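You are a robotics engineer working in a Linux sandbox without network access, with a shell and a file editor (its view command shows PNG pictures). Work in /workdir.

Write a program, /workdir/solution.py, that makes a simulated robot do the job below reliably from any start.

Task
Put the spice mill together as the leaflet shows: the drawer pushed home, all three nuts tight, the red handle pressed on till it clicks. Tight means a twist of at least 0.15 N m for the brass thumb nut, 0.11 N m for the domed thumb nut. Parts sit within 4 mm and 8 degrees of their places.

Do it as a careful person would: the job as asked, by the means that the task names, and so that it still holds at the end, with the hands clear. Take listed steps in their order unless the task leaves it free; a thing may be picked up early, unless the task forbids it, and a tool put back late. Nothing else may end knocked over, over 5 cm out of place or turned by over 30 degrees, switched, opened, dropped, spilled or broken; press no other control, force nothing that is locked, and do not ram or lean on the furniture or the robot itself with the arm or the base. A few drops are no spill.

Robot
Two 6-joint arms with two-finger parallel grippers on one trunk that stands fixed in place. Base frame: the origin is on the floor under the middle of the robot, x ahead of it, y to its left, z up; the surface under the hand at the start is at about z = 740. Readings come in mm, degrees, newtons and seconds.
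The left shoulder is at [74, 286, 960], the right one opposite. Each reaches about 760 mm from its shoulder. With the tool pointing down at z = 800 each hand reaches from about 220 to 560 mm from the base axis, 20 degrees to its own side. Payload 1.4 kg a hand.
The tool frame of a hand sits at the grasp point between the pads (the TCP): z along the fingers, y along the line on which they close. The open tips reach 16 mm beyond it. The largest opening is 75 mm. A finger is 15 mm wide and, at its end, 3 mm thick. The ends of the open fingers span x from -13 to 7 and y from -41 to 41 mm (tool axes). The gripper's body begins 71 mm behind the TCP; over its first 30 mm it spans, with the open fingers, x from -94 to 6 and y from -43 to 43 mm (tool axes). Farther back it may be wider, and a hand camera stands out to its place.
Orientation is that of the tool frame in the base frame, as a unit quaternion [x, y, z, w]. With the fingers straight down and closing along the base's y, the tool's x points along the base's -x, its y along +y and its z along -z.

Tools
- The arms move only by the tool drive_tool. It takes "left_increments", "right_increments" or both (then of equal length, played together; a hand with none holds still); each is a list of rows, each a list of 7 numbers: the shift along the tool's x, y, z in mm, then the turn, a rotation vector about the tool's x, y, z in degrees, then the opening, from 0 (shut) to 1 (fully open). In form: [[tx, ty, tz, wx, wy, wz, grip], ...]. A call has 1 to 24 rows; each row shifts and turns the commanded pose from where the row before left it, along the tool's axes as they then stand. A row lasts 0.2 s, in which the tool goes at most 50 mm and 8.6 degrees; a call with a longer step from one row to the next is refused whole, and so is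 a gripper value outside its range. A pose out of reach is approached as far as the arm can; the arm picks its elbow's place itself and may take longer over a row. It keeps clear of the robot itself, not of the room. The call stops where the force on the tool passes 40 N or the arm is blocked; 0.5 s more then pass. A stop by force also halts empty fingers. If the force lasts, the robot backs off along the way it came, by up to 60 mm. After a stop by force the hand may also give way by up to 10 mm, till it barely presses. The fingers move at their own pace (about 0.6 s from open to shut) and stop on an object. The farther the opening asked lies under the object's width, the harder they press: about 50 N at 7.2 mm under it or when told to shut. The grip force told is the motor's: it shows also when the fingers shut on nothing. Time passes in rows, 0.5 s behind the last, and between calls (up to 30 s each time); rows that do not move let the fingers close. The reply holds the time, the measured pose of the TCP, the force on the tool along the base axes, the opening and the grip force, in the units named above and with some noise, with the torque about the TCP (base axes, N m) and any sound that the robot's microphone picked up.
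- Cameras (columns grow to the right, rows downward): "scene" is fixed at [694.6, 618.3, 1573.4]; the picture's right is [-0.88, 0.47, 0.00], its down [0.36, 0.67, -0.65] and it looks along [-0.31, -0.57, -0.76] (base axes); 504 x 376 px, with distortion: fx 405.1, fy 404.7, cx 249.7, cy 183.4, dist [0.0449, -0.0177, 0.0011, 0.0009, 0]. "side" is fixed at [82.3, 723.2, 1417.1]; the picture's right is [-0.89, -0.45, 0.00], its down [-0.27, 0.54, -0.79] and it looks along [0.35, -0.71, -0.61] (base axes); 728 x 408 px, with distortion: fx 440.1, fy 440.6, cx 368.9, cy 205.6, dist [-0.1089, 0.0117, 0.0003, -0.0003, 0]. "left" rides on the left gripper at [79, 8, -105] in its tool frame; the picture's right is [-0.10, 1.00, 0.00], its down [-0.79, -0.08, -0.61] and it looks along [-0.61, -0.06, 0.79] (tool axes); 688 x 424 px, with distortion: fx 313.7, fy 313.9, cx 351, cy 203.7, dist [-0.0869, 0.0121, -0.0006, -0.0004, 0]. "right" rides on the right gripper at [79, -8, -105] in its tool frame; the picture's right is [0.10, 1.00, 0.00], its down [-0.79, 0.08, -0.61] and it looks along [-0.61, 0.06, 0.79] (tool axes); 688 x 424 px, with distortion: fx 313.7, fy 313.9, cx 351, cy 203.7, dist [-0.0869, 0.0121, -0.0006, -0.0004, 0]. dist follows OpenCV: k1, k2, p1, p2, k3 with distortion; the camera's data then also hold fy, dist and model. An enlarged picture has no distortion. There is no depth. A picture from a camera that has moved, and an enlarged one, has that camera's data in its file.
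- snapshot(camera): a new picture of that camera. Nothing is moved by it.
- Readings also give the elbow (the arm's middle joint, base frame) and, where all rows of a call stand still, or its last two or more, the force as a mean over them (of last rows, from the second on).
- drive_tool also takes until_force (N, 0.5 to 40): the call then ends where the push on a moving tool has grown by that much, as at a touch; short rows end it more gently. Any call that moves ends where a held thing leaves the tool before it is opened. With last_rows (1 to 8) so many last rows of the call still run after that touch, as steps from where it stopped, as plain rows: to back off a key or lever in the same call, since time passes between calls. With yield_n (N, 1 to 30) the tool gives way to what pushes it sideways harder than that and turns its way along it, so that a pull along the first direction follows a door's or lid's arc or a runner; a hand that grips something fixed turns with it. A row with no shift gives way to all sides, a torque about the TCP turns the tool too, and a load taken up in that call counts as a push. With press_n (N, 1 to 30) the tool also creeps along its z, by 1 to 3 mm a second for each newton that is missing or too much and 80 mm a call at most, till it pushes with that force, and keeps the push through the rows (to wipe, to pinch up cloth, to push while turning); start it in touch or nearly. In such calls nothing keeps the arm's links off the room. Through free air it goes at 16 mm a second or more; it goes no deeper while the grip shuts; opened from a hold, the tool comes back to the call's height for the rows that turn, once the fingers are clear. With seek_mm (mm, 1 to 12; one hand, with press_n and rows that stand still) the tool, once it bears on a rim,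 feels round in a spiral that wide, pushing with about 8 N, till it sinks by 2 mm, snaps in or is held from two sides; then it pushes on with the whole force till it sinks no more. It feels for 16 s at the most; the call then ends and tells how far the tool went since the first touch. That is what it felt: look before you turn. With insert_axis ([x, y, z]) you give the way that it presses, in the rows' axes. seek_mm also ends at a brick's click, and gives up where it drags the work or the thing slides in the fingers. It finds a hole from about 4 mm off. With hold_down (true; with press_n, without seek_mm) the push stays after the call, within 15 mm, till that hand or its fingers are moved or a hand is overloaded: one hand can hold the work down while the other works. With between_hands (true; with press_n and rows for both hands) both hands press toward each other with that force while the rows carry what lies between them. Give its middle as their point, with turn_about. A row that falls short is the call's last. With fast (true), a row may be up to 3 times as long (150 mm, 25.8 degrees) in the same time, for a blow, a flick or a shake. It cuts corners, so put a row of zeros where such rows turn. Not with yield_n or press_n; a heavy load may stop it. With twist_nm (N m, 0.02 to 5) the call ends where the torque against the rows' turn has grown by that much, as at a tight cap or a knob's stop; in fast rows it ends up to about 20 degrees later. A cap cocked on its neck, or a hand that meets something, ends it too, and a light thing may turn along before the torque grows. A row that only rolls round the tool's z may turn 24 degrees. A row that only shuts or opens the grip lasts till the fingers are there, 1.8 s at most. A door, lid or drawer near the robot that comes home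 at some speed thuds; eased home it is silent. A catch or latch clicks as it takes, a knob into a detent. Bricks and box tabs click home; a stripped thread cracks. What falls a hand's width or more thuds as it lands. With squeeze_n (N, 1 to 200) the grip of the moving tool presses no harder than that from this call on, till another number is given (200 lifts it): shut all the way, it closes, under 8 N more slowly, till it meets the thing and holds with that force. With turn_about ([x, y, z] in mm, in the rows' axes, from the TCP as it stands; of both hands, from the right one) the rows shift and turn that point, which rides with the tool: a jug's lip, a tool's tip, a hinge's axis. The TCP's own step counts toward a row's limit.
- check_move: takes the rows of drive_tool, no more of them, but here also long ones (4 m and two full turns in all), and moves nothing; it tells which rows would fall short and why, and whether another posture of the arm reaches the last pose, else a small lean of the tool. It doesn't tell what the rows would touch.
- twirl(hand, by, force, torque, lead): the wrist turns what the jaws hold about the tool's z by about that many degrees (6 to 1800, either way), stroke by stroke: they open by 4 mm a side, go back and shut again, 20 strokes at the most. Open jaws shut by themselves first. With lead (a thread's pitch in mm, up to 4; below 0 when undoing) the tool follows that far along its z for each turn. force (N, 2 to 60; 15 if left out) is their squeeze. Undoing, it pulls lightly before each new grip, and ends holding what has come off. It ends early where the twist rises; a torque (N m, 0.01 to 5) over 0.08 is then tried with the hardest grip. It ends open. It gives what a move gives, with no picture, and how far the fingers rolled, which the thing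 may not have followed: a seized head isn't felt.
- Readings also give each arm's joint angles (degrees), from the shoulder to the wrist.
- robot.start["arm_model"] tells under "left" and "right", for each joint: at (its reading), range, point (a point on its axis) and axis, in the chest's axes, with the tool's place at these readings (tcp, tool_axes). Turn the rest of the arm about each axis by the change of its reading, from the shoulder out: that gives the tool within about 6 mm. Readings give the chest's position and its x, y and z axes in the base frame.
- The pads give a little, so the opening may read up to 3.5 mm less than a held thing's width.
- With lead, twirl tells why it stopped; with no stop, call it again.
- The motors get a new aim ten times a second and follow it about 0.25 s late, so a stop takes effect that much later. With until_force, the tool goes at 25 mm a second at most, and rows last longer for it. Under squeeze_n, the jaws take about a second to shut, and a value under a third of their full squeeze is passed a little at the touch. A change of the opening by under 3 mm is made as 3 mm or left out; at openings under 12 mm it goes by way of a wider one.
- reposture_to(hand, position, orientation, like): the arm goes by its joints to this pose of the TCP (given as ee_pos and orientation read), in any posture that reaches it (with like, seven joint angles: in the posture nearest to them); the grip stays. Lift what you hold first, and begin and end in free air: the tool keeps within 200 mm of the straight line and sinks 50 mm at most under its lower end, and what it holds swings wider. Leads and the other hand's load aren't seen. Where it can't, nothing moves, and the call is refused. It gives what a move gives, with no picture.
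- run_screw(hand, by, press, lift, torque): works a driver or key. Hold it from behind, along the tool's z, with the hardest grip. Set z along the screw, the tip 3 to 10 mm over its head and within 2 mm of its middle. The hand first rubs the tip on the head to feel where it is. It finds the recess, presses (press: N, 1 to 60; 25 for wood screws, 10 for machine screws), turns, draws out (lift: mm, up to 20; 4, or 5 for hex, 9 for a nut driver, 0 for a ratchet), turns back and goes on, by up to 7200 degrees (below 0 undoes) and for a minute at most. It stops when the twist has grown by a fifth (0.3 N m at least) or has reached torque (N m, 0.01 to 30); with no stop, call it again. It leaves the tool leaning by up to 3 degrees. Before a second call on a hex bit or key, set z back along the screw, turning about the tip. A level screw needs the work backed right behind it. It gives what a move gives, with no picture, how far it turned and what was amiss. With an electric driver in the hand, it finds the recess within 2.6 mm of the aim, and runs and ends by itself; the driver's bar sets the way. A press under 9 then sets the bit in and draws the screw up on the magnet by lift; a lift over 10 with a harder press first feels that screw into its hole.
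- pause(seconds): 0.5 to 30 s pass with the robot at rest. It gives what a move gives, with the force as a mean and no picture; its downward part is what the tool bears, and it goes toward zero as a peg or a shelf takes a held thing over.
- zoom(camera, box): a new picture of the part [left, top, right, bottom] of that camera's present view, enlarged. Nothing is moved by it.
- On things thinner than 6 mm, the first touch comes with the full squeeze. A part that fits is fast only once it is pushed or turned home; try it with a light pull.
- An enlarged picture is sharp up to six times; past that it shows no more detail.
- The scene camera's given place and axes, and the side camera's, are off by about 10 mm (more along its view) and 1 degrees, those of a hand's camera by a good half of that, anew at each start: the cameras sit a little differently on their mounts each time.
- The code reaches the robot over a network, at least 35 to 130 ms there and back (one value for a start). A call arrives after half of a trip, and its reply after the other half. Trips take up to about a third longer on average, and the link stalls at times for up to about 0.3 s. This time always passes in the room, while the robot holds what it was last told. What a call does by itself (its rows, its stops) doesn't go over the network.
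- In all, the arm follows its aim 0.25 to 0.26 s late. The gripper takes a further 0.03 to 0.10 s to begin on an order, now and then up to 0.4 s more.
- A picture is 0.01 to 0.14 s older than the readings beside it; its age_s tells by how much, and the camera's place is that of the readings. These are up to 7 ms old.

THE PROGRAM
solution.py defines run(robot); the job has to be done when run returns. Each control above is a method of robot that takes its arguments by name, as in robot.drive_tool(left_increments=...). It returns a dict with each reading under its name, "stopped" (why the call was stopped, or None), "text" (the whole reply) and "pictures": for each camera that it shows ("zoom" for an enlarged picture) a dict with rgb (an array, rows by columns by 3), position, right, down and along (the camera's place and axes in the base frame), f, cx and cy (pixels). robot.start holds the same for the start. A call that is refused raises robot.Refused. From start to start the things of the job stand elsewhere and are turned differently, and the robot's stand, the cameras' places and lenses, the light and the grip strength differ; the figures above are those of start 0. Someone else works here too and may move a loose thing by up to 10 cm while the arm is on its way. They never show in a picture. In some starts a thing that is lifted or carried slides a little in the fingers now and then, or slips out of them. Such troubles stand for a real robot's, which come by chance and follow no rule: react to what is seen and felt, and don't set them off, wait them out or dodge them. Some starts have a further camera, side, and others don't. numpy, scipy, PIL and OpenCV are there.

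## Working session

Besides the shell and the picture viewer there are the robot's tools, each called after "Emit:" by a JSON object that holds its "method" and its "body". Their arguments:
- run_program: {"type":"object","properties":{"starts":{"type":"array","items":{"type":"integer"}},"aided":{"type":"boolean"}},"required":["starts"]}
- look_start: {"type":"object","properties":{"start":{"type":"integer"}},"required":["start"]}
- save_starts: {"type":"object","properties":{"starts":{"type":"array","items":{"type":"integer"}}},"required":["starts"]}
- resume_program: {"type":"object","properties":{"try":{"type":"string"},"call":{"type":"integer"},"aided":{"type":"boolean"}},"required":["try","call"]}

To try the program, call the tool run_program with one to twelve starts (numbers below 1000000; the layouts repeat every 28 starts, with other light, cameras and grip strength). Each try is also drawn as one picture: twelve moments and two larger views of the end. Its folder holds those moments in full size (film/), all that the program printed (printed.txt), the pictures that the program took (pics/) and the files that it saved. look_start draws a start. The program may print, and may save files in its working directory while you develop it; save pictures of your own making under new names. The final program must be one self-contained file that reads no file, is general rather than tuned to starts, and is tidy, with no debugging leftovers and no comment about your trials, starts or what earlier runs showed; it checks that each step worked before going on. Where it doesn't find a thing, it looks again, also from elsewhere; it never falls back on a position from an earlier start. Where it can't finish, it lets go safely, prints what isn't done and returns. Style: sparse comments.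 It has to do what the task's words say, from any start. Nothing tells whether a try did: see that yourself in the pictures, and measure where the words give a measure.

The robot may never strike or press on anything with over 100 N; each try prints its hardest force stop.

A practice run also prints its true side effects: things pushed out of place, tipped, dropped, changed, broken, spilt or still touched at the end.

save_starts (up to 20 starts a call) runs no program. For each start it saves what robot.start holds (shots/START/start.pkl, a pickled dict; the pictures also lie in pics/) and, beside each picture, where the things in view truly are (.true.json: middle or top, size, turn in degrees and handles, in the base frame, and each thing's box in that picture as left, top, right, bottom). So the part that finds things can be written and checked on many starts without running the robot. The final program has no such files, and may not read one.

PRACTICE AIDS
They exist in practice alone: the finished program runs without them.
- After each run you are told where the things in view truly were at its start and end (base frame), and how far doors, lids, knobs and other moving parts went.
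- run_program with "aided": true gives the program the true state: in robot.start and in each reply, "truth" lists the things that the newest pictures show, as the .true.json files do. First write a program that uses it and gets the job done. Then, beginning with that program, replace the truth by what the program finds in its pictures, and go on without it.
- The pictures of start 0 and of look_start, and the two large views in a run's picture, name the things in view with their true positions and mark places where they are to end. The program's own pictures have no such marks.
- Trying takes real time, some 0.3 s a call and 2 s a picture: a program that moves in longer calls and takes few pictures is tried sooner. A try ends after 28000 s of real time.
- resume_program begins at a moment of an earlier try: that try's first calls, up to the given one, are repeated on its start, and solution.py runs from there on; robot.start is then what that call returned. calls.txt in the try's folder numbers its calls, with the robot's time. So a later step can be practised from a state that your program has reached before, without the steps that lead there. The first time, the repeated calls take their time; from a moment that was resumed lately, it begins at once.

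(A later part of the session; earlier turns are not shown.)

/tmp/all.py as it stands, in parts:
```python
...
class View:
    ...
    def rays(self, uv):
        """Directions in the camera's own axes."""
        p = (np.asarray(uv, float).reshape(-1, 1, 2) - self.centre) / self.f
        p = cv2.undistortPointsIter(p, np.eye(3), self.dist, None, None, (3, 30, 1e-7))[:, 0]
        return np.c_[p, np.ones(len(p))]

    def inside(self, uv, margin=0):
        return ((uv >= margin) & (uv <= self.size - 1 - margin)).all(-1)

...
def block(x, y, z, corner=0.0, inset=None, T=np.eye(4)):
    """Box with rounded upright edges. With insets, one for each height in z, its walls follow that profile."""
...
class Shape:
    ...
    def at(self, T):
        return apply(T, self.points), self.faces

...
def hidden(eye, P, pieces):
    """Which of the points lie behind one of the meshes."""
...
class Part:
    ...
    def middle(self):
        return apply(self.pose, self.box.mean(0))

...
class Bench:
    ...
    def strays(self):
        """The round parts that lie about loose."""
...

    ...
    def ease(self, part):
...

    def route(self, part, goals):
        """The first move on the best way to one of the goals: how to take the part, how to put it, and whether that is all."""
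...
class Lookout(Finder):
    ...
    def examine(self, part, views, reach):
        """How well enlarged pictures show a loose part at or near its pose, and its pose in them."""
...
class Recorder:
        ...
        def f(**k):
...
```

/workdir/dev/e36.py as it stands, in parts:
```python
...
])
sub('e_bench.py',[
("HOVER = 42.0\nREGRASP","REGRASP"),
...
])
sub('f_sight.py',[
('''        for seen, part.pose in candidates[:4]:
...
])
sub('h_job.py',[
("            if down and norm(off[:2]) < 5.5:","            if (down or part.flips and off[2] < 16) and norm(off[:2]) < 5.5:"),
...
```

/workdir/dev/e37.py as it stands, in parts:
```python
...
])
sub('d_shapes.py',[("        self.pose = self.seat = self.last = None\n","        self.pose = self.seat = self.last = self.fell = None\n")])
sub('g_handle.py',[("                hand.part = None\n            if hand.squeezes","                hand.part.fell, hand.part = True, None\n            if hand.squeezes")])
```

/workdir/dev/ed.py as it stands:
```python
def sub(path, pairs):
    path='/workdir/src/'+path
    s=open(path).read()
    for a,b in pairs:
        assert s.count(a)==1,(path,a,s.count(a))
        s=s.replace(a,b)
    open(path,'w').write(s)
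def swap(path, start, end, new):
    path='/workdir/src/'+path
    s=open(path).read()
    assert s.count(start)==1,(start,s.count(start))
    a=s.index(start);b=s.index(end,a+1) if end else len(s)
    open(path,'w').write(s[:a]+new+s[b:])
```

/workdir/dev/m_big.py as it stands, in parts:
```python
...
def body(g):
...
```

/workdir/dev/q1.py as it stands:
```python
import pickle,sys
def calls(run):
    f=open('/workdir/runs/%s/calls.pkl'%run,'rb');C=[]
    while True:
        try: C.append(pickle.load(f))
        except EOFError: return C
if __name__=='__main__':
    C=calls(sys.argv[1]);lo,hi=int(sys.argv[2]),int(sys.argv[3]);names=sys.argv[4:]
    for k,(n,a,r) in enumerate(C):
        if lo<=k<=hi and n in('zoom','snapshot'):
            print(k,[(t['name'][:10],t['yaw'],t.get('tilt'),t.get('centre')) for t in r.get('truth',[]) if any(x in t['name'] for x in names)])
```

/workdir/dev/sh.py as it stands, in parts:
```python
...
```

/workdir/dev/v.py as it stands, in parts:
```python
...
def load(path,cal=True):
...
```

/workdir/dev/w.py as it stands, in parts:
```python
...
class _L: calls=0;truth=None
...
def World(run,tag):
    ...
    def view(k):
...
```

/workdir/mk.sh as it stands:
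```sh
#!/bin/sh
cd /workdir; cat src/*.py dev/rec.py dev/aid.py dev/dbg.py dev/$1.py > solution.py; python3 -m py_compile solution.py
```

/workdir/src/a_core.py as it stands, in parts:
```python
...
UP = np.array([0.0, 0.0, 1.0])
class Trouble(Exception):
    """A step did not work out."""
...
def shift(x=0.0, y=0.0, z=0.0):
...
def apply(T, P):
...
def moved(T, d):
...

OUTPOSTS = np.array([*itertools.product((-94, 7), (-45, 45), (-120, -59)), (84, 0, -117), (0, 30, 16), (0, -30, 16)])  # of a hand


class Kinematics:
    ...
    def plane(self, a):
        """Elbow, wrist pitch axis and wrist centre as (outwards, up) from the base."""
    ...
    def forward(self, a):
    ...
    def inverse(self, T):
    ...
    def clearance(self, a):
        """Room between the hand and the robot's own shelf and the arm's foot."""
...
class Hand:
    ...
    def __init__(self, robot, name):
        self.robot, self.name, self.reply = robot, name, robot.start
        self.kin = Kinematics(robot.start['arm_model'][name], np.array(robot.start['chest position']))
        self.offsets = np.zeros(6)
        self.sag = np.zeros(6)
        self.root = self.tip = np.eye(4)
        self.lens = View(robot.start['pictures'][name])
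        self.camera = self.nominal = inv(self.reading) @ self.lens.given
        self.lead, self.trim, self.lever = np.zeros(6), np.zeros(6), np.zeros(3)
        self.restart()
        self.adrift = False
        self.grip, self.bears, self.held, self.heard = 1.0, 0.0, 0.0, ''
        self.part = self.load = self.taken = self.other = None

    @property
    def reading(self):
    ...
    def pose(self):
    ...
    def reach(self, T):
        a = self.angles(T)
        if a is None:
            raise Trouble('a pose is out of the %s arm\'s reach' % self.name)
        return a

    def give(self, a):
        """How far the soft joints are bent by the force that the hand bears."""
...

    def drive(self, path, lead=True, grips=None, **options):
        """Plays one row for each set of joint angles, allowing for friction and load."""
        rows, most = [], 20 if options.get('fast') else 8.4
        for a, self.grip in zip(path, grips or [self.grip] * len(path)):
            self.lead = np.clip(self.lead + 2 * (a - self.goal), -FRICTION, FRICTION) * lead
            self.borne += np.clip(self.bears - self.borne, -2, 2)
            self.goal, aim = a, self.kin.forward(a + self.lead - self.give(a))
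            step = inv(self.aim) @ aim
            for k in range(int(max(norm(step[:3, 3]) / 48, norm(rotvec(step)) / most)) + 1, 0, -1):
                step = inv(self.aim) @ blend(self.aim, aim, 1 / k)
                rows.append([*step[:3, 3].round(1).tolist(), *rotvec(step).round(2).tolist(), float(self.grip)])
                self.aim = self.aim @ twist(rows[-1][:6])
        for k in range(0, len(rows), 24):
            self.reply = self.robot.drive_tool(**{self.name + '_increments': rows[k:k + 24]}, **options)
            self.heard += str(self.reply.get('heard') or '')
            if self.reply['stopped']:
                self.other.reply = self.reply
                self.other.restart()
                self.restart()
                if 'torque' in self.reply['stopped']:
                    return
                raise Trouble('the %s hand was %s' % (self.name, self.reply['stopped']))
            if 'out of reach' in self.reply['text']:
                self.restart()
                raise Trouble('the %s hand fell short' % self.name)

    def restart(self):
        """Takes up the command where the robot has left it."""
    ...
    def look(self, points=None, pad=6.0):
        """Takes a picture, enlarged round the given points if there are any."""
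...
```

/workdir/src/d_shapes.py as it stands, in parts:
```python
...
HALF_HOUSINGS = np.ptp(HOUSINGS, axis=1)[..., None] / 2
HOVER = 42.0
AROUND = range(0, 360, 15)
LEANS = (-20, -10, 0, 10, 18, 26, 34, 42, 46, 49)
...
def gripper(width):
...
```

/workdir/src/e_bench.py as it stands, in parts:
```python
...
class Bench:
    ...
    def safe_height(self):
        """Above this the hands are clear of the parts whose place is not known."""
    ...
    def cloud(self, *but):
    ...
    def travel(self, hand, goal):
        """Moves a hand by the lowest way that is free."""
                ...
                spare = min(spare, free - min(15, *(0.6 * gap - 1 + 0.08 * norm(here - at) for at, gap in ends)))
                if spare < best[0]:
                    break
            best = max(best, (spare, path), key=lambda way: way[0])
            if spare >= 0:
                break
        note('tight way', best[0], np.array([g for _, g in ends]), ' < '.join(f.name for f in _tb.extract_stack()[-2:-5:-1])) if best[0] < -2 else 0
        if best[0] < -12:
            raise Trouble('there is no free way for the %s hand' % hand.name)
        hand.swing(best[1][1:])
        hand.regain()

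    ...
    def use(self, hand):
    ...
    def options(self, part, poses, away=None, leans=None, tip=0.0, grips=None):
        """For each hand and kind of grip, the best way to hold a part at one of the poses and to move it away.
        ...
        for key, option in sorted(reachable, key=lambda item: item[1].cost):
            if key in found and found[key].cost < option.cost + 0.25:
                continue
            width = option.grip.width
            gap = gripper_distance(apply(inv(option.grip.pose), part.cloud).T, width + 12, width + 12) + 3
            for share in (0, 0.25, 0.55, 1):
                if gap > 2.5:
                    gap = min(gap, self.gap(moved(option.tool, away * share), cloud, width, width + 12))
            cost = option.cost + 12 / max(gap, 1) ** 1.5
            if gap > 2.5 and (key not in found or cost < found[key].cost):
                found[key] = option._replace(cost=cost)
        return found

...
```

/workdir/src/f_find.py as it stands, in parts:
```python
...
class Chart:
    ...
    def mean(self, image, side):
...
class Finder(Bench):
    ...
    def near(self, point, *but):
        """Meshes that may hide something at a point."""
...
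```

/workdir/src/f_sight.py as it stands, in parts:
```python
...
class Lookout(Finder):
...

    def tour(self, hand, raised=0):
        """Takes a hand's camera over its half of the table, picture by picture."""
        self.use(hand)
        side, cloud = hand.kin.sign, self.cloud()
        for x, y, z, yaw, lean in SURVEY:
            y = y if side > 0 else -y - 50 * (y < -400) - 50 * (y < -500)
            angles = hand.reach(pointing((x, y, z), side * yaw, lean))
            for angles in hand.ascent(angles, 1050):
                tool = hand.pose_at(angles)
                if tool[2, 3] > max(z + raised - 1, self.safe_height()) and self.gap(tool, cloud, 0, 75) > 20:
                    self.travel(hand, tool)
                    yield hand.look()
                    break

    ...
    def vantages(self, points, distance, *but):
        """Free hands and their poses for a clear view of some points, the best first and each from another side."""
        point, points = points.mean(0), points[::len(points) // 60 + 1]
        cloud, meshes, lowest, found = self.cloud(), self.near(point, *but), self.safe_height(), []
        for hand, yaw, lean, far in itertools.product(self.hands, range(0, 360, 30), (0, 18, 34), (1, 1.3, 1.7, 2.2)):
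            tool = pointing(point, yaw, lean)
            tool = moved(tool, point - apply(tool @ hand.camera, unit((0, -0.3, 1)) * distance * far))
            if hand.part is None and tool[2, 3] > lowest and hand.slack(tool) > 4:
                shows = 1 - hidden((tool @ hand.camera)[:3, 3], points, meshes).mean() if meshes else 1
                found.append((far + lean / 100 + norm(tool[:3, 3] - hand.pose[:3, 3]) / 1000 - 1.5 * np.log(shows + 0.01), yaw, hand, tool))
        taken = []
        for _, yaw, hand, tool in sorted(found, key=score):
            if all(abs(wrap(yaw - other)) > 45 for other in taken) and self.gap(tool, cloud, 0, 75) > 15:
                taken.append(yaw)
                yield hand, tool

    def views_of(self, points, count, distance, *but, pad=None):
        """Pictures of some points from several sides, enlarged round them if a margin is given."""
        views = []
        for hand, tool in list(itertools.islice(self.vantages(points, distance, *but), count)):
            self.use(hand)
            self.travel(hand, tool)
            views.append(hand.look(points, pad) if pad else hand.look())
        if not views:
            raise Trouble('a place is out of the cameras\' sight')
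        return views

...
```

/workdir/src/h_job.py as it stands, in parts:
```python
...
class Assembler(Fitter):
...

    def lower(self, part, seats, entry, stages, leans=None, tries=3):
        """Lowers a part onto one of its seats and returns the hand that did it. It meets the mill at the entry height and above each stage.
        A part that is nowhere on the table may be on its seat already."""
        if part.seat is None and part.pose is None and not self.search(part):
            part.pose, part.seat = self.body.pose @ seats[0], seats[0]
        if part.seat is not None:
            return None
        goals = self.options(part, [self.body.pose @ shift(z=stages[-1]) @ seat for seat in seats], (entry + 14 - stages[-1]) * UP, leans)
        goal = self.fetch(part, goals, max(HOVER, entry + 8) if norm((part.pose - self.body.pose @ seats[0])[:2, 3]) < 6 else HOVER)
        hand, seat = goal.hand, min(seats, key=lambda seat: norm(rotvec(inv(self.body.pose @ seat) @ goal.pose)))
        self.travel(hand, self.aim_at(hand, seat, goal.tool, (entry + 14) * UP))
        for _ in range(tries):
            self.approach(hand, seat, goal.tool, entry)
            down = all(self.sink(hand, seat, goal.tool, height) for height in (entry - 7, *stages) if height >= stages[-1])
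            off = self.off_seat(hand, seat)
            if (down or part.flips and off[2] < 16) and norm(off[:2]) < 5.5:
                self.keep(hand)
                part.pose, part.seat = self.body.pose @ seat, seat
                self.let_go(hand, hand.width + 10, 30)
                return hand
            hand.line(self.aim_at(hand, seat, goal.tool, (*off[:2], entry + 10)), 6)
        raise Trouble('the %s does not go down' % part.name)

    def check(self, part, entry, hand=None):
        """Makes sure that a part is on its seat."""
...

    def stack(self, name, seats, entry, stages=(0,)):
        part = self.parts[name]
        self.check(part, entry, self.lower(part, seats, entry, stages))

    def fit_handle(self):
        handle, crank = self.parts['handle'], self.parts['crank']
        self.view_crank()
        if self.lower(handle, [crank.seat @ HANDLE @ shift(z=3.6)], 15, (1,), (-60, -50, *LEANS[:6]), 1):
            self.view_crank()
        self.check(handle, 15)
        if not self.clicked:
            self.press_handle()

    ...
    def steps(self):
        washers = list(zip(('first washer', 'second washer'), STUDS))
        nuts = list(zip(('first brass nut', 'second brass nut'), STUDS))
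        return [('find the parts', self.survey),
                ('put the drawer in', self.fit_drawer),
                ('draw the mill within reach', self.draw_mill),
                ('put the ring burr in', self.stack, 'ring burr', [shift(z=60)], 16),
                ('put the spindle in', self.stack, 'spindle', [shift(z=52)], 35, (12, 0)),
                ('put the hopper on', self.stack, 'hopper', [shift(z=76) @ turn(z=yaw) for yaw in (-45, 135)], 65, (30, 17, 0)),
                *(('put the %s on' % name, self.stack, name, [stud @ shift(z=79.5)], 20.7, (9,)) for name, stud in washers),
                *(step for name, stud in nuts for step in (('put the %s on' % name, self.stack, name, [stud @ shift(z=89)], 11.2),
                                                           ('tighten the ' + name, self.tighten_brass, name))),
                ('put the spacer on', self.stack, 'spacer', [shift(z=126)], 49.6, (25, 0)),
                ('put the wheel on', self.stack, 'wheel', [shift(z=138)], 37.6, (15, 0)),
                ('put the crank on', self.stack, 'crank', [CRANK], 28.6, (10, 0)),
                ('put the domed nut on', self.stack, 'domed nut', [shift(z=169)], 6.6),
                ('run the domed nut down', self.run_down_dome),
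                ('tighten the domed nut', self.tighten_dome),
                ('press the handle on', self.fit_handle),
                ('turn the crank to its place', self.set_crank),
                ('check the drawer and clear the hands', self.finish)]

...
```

View /tmp/a.png

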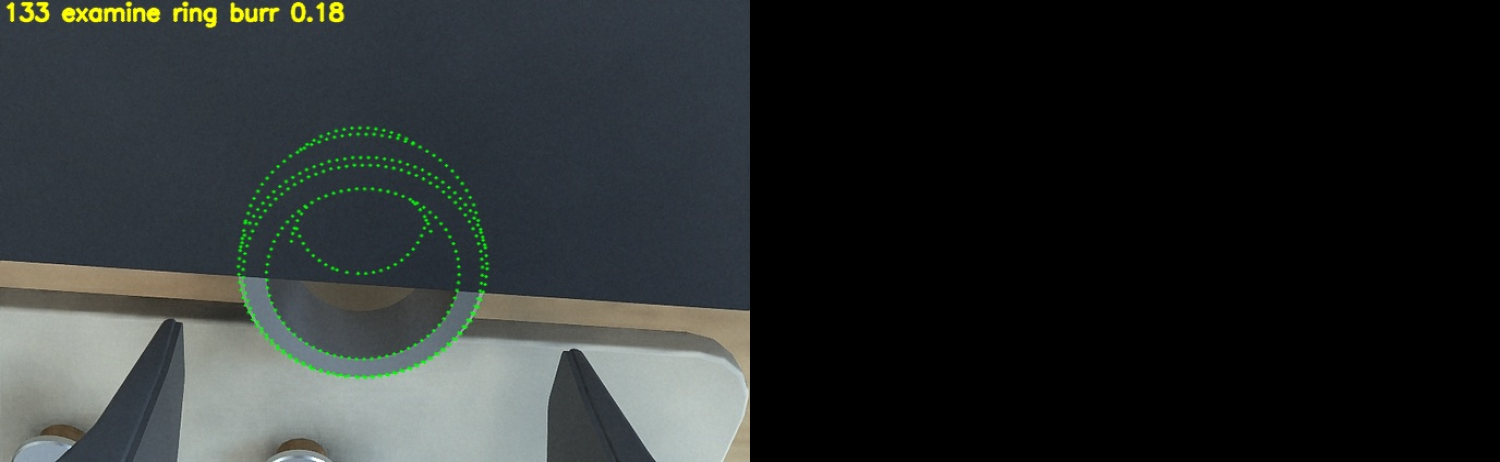

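```bash
cd /workdir/dev; export OMP_NUM_THREADS=1; grep -n 'def hidden' -A16 ../src/*.py | cut -d- -f3-; grep -n 'def clear(' -A14 ../src/a_core.py | cut -d- -f2-; grep -n 'blocks' ../src/*.py | cut -c1-170; cat > t20.py <<'EOF'
from sh import *
B=World('037_start77',2);h=B.hands[1]
for k in (146,148):
    B.at(k);a=h.kin.inverse(h.reading);print(k,h.reading[:3,3],a,'clear',round(h.kin.clearance(a),1),B.C[k][0],len(B.C[k][1].get('right_increments',[])))
print(B.C[148][2]['right_elbow'],B.C[148][2]['left_ee_pos'],B.C[148][2]['left_elbow'],h.kin.plane(a))
print(apply(h.kin.forward(a),OUTPOSTS).round().tolist());print(h.kin.limits.tolist())
v=B.view(133);g=v.rgb.astype(float).sum(2)
for u in (20,120,560,660):
    col=g[:,u];r=np.argmax(np.diff(col[150:330]))+150
    d=v.pose[:3,:3]@np.array([(u-v.c[0])/v.f[0],(r-v.c[1])/v.f[0],1]) if hasattr(v,'c') else None
    print(u,r,v.pose[:3,3],[ (v.pose[:3,3]+d*(z-v.pose[2,3])/d[2]).round() for z in (870,850,830,800,760)] if d is not None else vars(v).keys())
EOF
python3 t20.py
```

```text
../src/c_fit.py:64:def hidden(eye, P, pieces):
    """Which of the points lie behind one of the meshes."""
    corners = np.vstack([points[faces] for points, faces in pieces]) - eye
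    volume = np.linalg.det(corners)
    inverse = np.linalg.inv(corners[volume < -1e-3]).astype(np.float32)
    a, b, c = (P - eye).astype(np.float32) @ inverse.transpose(2, 1, 0)
    return ((np.minimum(np.minimum(a, b), c) >= 0) & (a + b + c > 1.004)).any(1)


class Edges:
    """The spots on a shape's edges that a view should show."""

    def __init__(self, view, shape, T, others=(), spacing=6.0, most=400):
        eye = view.pose[:3, 3]
        self.view = view
        span = np.ptp(shape.points, axis=0).max() / norm(eye - apply(T, shape.points.mean(0)))
        ends, share = shape.outline(apply(inv(T), eye), min(spacing / view.f[0], span / 9))
223:    def clear(self, margin):
        """Mask of the pixels that lie at least so far from the gripper."""
        uv = np.mgrid[:self.size[1]:4, :self.size[0]:4][::-1].transpose(1, 2, 0) + 1.5
        covered = hidden(self.pose[:3, 3], apply(self.pose, 400 * self.rays(uv)), self.blocks).reshape(uv.shape[:2])
        return cv2.erode(cv2.resize(np.uint8(~covered), self.size), np.ones((2 * margin + 1,) * 2))

    def sample(self, image, uv):
        return cv2.remap(image, uv.astype(np.float32), None, cv2.INTER_LINEAR, borderMode=cv2.BORDER_REPLICATE)


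# ---------------------------------------------------------------- one hand

SOFTNESS = np.array([0.72, 0.72, 0.72, 5.5, 5.5, 5.5])  # degrees for each N m
FRICTION = np.array([0.16, 0.27, 0.26, 0.22, 0.13, 0.15])  # degrees by which a moving joint trails

../src/a_core.py:193:        self.blocks = []
../src/a_core.py:226:        covered = hidden(self.pose[:3, 3], apply(self.pose, 400 * self.rays(uv)), self.blocks).reshape(uv.shape[:2])
../src/a_core.py:408:        view.blocks = [gripper(view.width).at(view.tool)]
../src/b_calib.py:110:    view.pose, view.blocks = hand.nominal, []
../src/c_fit.py:85:        keep = keep[~hidden(eye, apply(T, P[keep]), [shape.at(T), *view.blocks, *others])]
../src/f_find.py:64:        shows = view.inside(view.project(point), 12) and not hidden(eye, point[None], view.blocks)[0]
../src/f_find.py:104:        P = P[~hidden(eye, P, view.blocks + others)]
../src/f_find.py:160:        tints = [view.sample(view.level(0), view.project(P)[None])[0, ~hidden(view.pose[:3, 3], P, view.blocks + others)] for view in views]
146 [176.9  72.8 914.7] [71.94 20.31 95.01 46.98  1.25 10.26] clear 30.2 drive_tool 19
148 [199.5 134.5 842.9] [  76.47   43.03   76.31   60.56   -2.86 -105.02] clear 23.0 drive_tool 19
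[107.1, -105.0, 1153.0] [261.6, 442.4, 988.8] [85.0, 315.8, 1224.0] [[200.21 192.99]
 [443.2  125.19]
 [443.33  51.26]]
[[110.0, 175.0, 968.0], [107.0, 176.0, 907.0], [113.0, 85.0, 967.0], [110.0, 86.0, 906.0], [211.0, 178.0, 963.0], [208.0, 179.0, 902.0], [213.0, 88.0, 962.0], [210.0, 89.0, 901.0], [289.0, 135.0, 956.0], [199.0, 105.0, 826.0], [198.0, 165.0, 827.0]]
[[-148.0, 173.0], [-88.0, 118.0], [2.0, 175.0], [-88.0, 88.0], [-88.0, 88.0], [-118.0, 118.0]]
20 237 [122.22 125.93 917.71] dict_keys(['rgb', 'size', 'f', 'centre', 'dist', 'pose', 'given', 'blocks', 'hand', 'width', 'reading', 'truth', 'tool'])
120 244 [122.22 125.93 917.71] dict_keys(['rgb', 'size', 'f', 'centre', 'dist', 'pose', 'given', 'blocks', 'hand', 'width', 'reading', 'truth', 'tool'])
560 273 [122.22 125.93 917.71] dict_keys(['rgb', 'size', 'f', 'centre', 'dist', 'pose', 'given', 'blocks', 'hand', 'width', 'reading', 'truth', 'tool'])
660 280 [122.22 125.93 917.71] dict_keys(['rgb', 'size', 'f', 'centre', 'dist', 'pose', 'given', 'blocks', 'hand', 'width', 'reading', 'truth', 'tool'])
```

```bash
cd /workdir/dev; export OMP_NUM_THREADS=1; cat > t20.py <<'EOF'
from sh import *
B=World('037_start77',2)
for k in (133,137,139,141,143):
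  if B.C[k][0] not in('zoom','snapshot'): continue
  v=B.view(k);g=cv2.GaussianBlur(v.rgb.astype(np.float32),(0,0),1.5);e=v.pose[:3,3]
  dark=(g.sum(2)<230)&(g[...,2]>g[...,0]*1.12)
  if dark.mean()<.05: continue
  n,lab,st,_=cv2.connectedComponentsWithStats(np.uint8(dark));m=np.uint8(lab==1+st[1:,4].argmax())
  c=max(cv2.findContours(m,cv2.RETR_EXTERNAL,cv2.CHAIN_APPROX_NONE)[0],key=len)[:,0].astype(float);c=c[v.inside(c,5)]
  d=v.rays(c)@v.pose[:3,:3].T
  print(k,e,[(z,np.median((e+d*((z-e[2])/d[:,2:]))[:,0]).round(1)) for z in (880,870,860,850,830,800)])
EOF
python3 t20.py
```

```text
133 [122.22 125.93 917.71] [(880, np.float64(144.2)), (870, np.float64(150.0)), (860, np.float64(155.9)), (850, np.float64(161.7)), (830, np.float64(173.4)), (800, np.float64(190.9))]
141 [ 112.48  179.72 1031.61] [(880, np.float64(151.2)), (870, np.float64(153.8)), (860, np.float64(156.3)), (850, np.float64(158.9)), (830, np.float64(164.0)), (800, np.float64(171.7))]
```

```bash
cd /workdir/dev; export OMP_NUM_THREADS=1; cat > q5.py <<'EOF'
from q1 import calls
import sys,re
for run in sys.argv[1:]:
    C=calls(run);last=None;out=[]
    steps={int(m[1]):m[2] for l in open('/workdir/runs/%s/out.txt'%run) if (m:=re.match(r'\[(\d+) .*===== step (\d+)',l))}
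    for k,(n,a,r) in enumerate(C):
        if k in steps and int(steps[k]) in(4,5,14,16,17,18): out.append('|s'+steps[k])
        if n in('zoom','snapshot'):
            for t in r.get('truth',[]):
                if 'spindle' in t['name'] and (last is None or abs(t['yaw']-last)>3): last=t['yaw'];out.append('%d'%last)
    print(run,' '.join(out))
EOF
python3 q5.py 037_start74 037_start75 037_start86 037_start90 037_start92; cd ..; awk '/step 4 /,/step 5 /' runs/037_start92/out.txt | grep -E 'sink|wiggle|above|pick|route|TROUBLE' | cut -c1-110 | head -24
```

```text
037_start74 -90 |s4 -107 |s5 |s14 |s16 -111 -115 |s17 -172 178 |s18 173 177
037_start75 -90 |s4 -117 |s5 |s14 |s16 -122 |s17 -177 |s18
037_start86 -90 |s4 -123 |s5 |s14 |s16 -128 |s17 174 179 145 |s18 150
037_start90 -90 |s4 -86 |s5 |s14 |s16 -92 -97 |s17 -152 -135 -149 |s18
037_start92 -89 |s4 -122 -89 -152 |s5 |s14 |s16 -158 |s17 143 148 |s18
[163 332s] route spindle left 18 0.77 0.81 True [363.33 -59.17 791.85] 1.0
[170 346s] pick spindle left 18 off [-0.17 -0.61  0.22] width 6.9
[178 361s] above [ 0.29 -0.6  36.65]
[179 363s] sink 28 [-1.17  1.05 24.2 ]
[180 365s] sink 12 [-1.15  1.38  9.6 ]
[181 367s] sink 0 [-2.22  1.5   2.42]
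[182 372s] wiggle 2.5 [-2.31  3.62  2.47] [-0.2  0.3 -0.8]
[183 373s] sink 0 [-1.25  2.37  2.44]
[184 378s] wiggle 5.0 [-3.2   2.34  2.36] [-0.6  0.7  0.3]
[185 380s] sink 0 [-2.55  2.55  2.25]
[192 392s] above [ 0.72 -0.42 38.45]
[195 397s] above [-0.94  2.11 38.44]
[199 406s] above [-0.01  0.66 37.79]
[200 408s] sink 28 [-1.94  1.01 26.  ]
[201 410s] sink 12 [-3.15  1.32  9.23]
[202 412s] sink 0 [-3.45  2.91  4.37]
[203 417s] wiggle 2.5 [-2.48  3.85  4.28] [-1.8  1.4 -0.6]
[204 418s] sink 0 [-2.56  3.45  4.28]
[205 423s] wiggle 5.0 [-2.61  3.81  4.39] [ 0.1 -0.2  0.2]
[206 425s] sink 0 [-2.66  3.51  4.36]
[213 437s] above [-1.71  1.98 38.  ]
[217 445s] above [-1.76  1.01 38.58]
[220 450s] above [ 0.13 -0.44 38.48]
[221 453s] sink 28 [ 0.74 -0.49 35.03]
```

```bash
cd /workdir/dev; export OMP_NUM_THREADS=1; grep -n 'class Trouble' -A3 ../src/a_core.py; sed -n 1,22p ../src/a_core.py; grep -n '^def block' -A3 ../src/*.py; cat > e38.py <<'EOF'
from ed import *
sub('a_core.py',[
("OUTPOSTS = np.array([*itertools.product((-94, 7), (-45, 45), (-120, -59)), (84, 0, -117), (0, 30, 16), (0, -30, 16)])  # of a hand",
 "OUTPOSTS = np.array([*itertools.product((-94, 7), (-45, 45), (-120, -59)), (84, 0, -117),\n                     *((x, y, z) for y in (-38, 38) for x, z in ((6, 16), (-6, 16), (-28, -10), (-38, -20), (-47, -30), (-55, -41)))])  # of a hand"),
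("            raise Trouble('a pose is out of the %s arm","            raise OutOfReach('a pose is out of the %s arm"),
('''    def drive(self, path, lead=True, grips=None, **options):
        """Plays one row for each set of joint angles, allowing for friction and load."""
        rows, most = [], 20 if options.get('fast') else 8.4
''','''    def drive(self, path, lead=True, grips=None, retreat=True, **options):
        """Plays one row for each set of joint angles, allowing for friction and load. Where the arm falls short, it backs off."""
        rows, most, way = [], 20 if options.get('fast') else 8.4, [self.goal, *path]
'''),
("self.kin.forward(a + self.lead - self.give(a))\n","self.kin.forward(np.clip(a + self.lead - self.give(a), *(self.kin.limits + (0.8, -0.8)).T))\n"),
('''                self.restart()
                raise Trouble('the %s hand fell short' % self.name)
''','''                self.restart()
                reached = max(np.abs(way - self.goal).max(1).argmin(), 1)
                self.drive(way[max(reached - 3, 0):reached][::-1] * retreat, retreat=False)
                raise OutOfReach('the %s hand fell short' % self.name)
'''),
("view.blocks = [gripper(view.width).at(view.tool)]","view.blocks = [gripper(view.width).at(view.tool), SHELF]"),
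])
sub('d_shapes.py',[
("HOVER = 42.0\n","SHELF = block((-100, 157), (-440, 440), (840, 860))  # the robot's own\nHOVER = 42.0\n"),
])
sub('e_bench.py',[
("raise Trouble('there is no free way","raise OutOfReach('there is no free way"),
("            cost = option.cost + 12 / max(gap, 1) ** 1.5\n","""            eye = (moved(option.tool, away) @ option.hand.camera)[:3, 3]
            cost = option.cost + 12 / max(gap, 1) ** 1.5 + 2 * hidden(eye, option.pose[None, :3, 3], [SHELF])[0]
"""),
])
sub('f_sight.py',[
('''    def tour(self, hand, raised=0):
        """Takes a hand's camera over its half of the table, picture by picture."""
        self.use(hand)
''','''    def visit(self, hand, tool):
        """Takes a hand to a pose for a picture. Tells whether it got there."""
        self.use(hand)
        try:
            self.travel(hand, tool)
        except OutOfReach:
            return False
        return True

    def tour(self, hand, raised=0):
        """Takes a hand's camera over its half of the table, picture by picture."""
'''),
('''                    self.travel(hand, tool)
                    yield hand.look()
''','''                    if self.visit(hand, tool):
                        yield hand.look()
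'''),
("self.cloud(), self.near(point, *but), self.safe_height(), []","self.cloud(), self.near(point, *but) + [SHELF], self.safe_height(), []"),
(".mean() if meshes else 1\n",".mean()\n"),
('''        views = []
        for hand, tool in list(itertools.islice(self.vantages(points, distance, *but), count)):
            self.use(hand)
            self.travel(hand, tool)
            views.append(hand.look(points, pad) if pad else hand.look())
''','''        visited = (hand for hand, tool in self.vantages(points, distance, *but) if self.visit(hand, tool))
        views = [hand.look(points, pad) if pad else hand.look() for hand in itertools.islice(visited, count)]
'''),
])
sub('h_job.py',[
('''    def lower(self, part, seats, entry, stages, leans=None, tries=3):
        """Lowers a part onto one of its seats and returns the hand that did it. It meets the mill at the entry height and above each stage.
        A part that is nowhere on the table may be on its seat already."""''',
'''    def lower(self, part, seats, entry, stages, slides=0.0, leans=None, tries=3):
        """Lowers a part onto one of its seats and returns the hand that did it. It meets the mill at the entry height and above each stage,
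        and slides home by itself from some height. A part that is nowhere on the table may be on its seat already."""'''),
("(down or part.flips and off[2] < 16)","(down or off[2] < slides)"),
('''    def stack(self, name, seats, entry, stages=(0,)):
        part = self.parts[name]
        self.check(part, entry, self.lower(part, seats, entry, stages))''','''    def stack(self, name, seats, entry, stages=(0,), slides=0.0):
        part = self.parts[name]
        self.check(part, entry, self.lower(part, seats, entry, stages, slides))'''),
("15, (1,), (-60, -50, *LEANS[:6]), 1)","15, (1,), leans=(-60, -50, *LEANS[:6]), tries=1)"),
("35, (12, 0)),","35, (12, 0), 5.5),"),
("20.7, (9,)) for","20.7, (9,), 16) for"),
("49.6, (25, 0)),","49.6, (25, 0), 16),"),
("37.6, (15, 0)),","37.6, (15, 0), 10),"),
])
EOF
python3 e38.py
```

```text
14:class Trouble(Exception):
15-    """A step did not work out."""
16-
17-
"""Assembles the spice mill. Lengths are in mm, angles in degrees, poses are 4x4 matrices."""
import collections
import functools
import itertools

import cv2
import numpy as np
from scipy.spatial import cKDTree

TABLE = 740.0
UP = np.array([0.0, 0.0, 1.0])


class Trouble(Exception):
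    """A step did not work out."""


# ---------------------------------------------------------------- geometry

def rot(v):
    return cv2.Rodrigues(np.radians(np.asarray(v, float)))[0]

../src/c_fit.py:25:def block(x, y, z, corner=0.0, inset=None, T=np.eye(4)):
../src/c_fit.py-26-    """Box with rounded upright edges. With insets, one for each height in z, its walls follow that profile."""
../src/c_fit.py-27-    def ring(height, inset):
../src/c_fit.py-28-        radius = max(corner - inset, 0.01)
```

```bash
cd /workdir/dev; export OMP_NUM_THREADS=1; python3 - <<'EOF'
from ed import *
sub('a_core.py',[('''    """A step did not work out."""
''','''    """A step did not work out."""


class OutOfReach(Trouble):
    """An arm cannot take a pose or a way."""
''')])
EOF
cat > t21.py <<'EOF'
from sh import *
for run in sys.argv[1:]:
    B=World(run,0);B.at(5)
    print(run,{p.name:round(float(B.ease(p)),1) for p in B.strays() if p.middle[0]<270})
B=World('037_start77',2);p=B.parts['ring burr'];print(B.examine(p,[B.view(133)],12)[0])
print(B.route(p,B.options(p,[B.body.pose@shift(z=60)],30*UP))[0].tool)
EOF
python3 t21.py 037_start77 037_start92 037_start88 037_start86; (python3 dry.py 8 2>&1 | tail -3 & python3 dry.py 4 2>&1 | tail -3; wait)
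```

```text
037_start77 {'ring burr': 1.3, 'domed nut': 1.7}
037_start92 {'wheel': 1.5, 'first brass nut': 0.9}
037_start88 {'second brass nut': 1.4}
037_start86 {'first brass nut': 1.0}
0.6344965466066645
[[ -0.99  -0.    -0.16 208.95]
 [  0.     1.    -0.   137.88]
 [  0.16  -0.    -0.99 774.97]
 [  0.     0.     0.     1.  ]]
  strokes left 42 -64 60
The mill is put together.
  robot time 1056, pictures 53, cpu 62 [351.95 -66.96 740.  ] 0
  strokes left 42 296 60
The mill is put together.
  robot time 1086, pictures 56, cpu 66 [347.64 -67.28 740.  ] 0
```

```bash
cd /workdir; for s in 42 43 44 45 47 48 49 50; do echo "$s: $(grep DROP runs/036_start$s/out.txt | sed -E 's/.*DROP //; s/\[ *[-0-9.]+ +[-0-9.]+ +([0-9]+)[.0-9 ]*\]/\1/' | tr '\n' ';') thuds $(grep -c thud runs/036_start$s/out.txt)"; done; grep -E 'put down' runs/036_start42/out.txt | cut -c1-110; ls runs/036_start42 | grep -v '^d0\|^d1\|state' 
```

```text
42: spindle 7 853;first washer 2 827;crank 0 800;hopper 7 926;wheel 4 886;handle 2 825; thuds 3
43: spindle 0 793;first washer 0 800;crank 2 824;hopper 4 840;handle 3 828;spacer 7 863; thuds 1
44: spindle 5 851;first washer 0 800;crank 5 869;hopper 3 824;handle 3 835;ring burr 7 838; thuds 1
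45: spindle 2 829;first washer 2 821;crank 7 926;hopper 3 884;ring burr 0 790;spacer 5 850; thuds 2
47: spindle 2 816;first washer 5 866;crank 7 896;hopper 0 793;handle 3 844;wheel 3 864; thuds 2
48: spindle 0 793;first washer 4 874;crank 2 828;hopper 3 820;handle 3 821;ring burr 0 778; thuds 1
49: spindle 3 852;first washer 2 833;crank 0 800;hopper 2 813;domed nut 7 841;spacer 3 836; thuds 2
50: spindle 2 815;first washer 3 850;crank 3 844;hopper 5 836;domed nut 0 780;wheel 4 843; thuds 1
[89 153s] put down spindle right 18 [-0.63 -0.64  0.66] [0.6 0.7 3. ]
[135 224s] put down first washer left 1 [-1.32  0.07  0.32] [0.3 0.3 3. ]
[177 286s] put down crank right 18 [ 0.3 -0.8  2. ] [0.1 0.1 2.2]
[244 396s] put down hopper left 18 [0.12 0.57 0.31] [-1.3  0.8  0.3]
[321 527s] put down wheel right 34 [0.45 0.29 0.06] [-1.  -0.4  0.2]
[366 618s] put down handle right 23542.0 [ 1.08  0.49 -0.09] [-0.7 -0.3  0.7]
[385 643s] put down handle right 49 [ 1.04 -0.19  0.  ] [-1.2  0.4  3.3]
calls.pkl
calls.txt
film
film.png
out.txt
pics
printed.txt
solution.py
start.pkl
```

```bash
cd /workdir; ./mk.sh full; cp solution.py dev/solution_038.py
```

```text
(no output)
```

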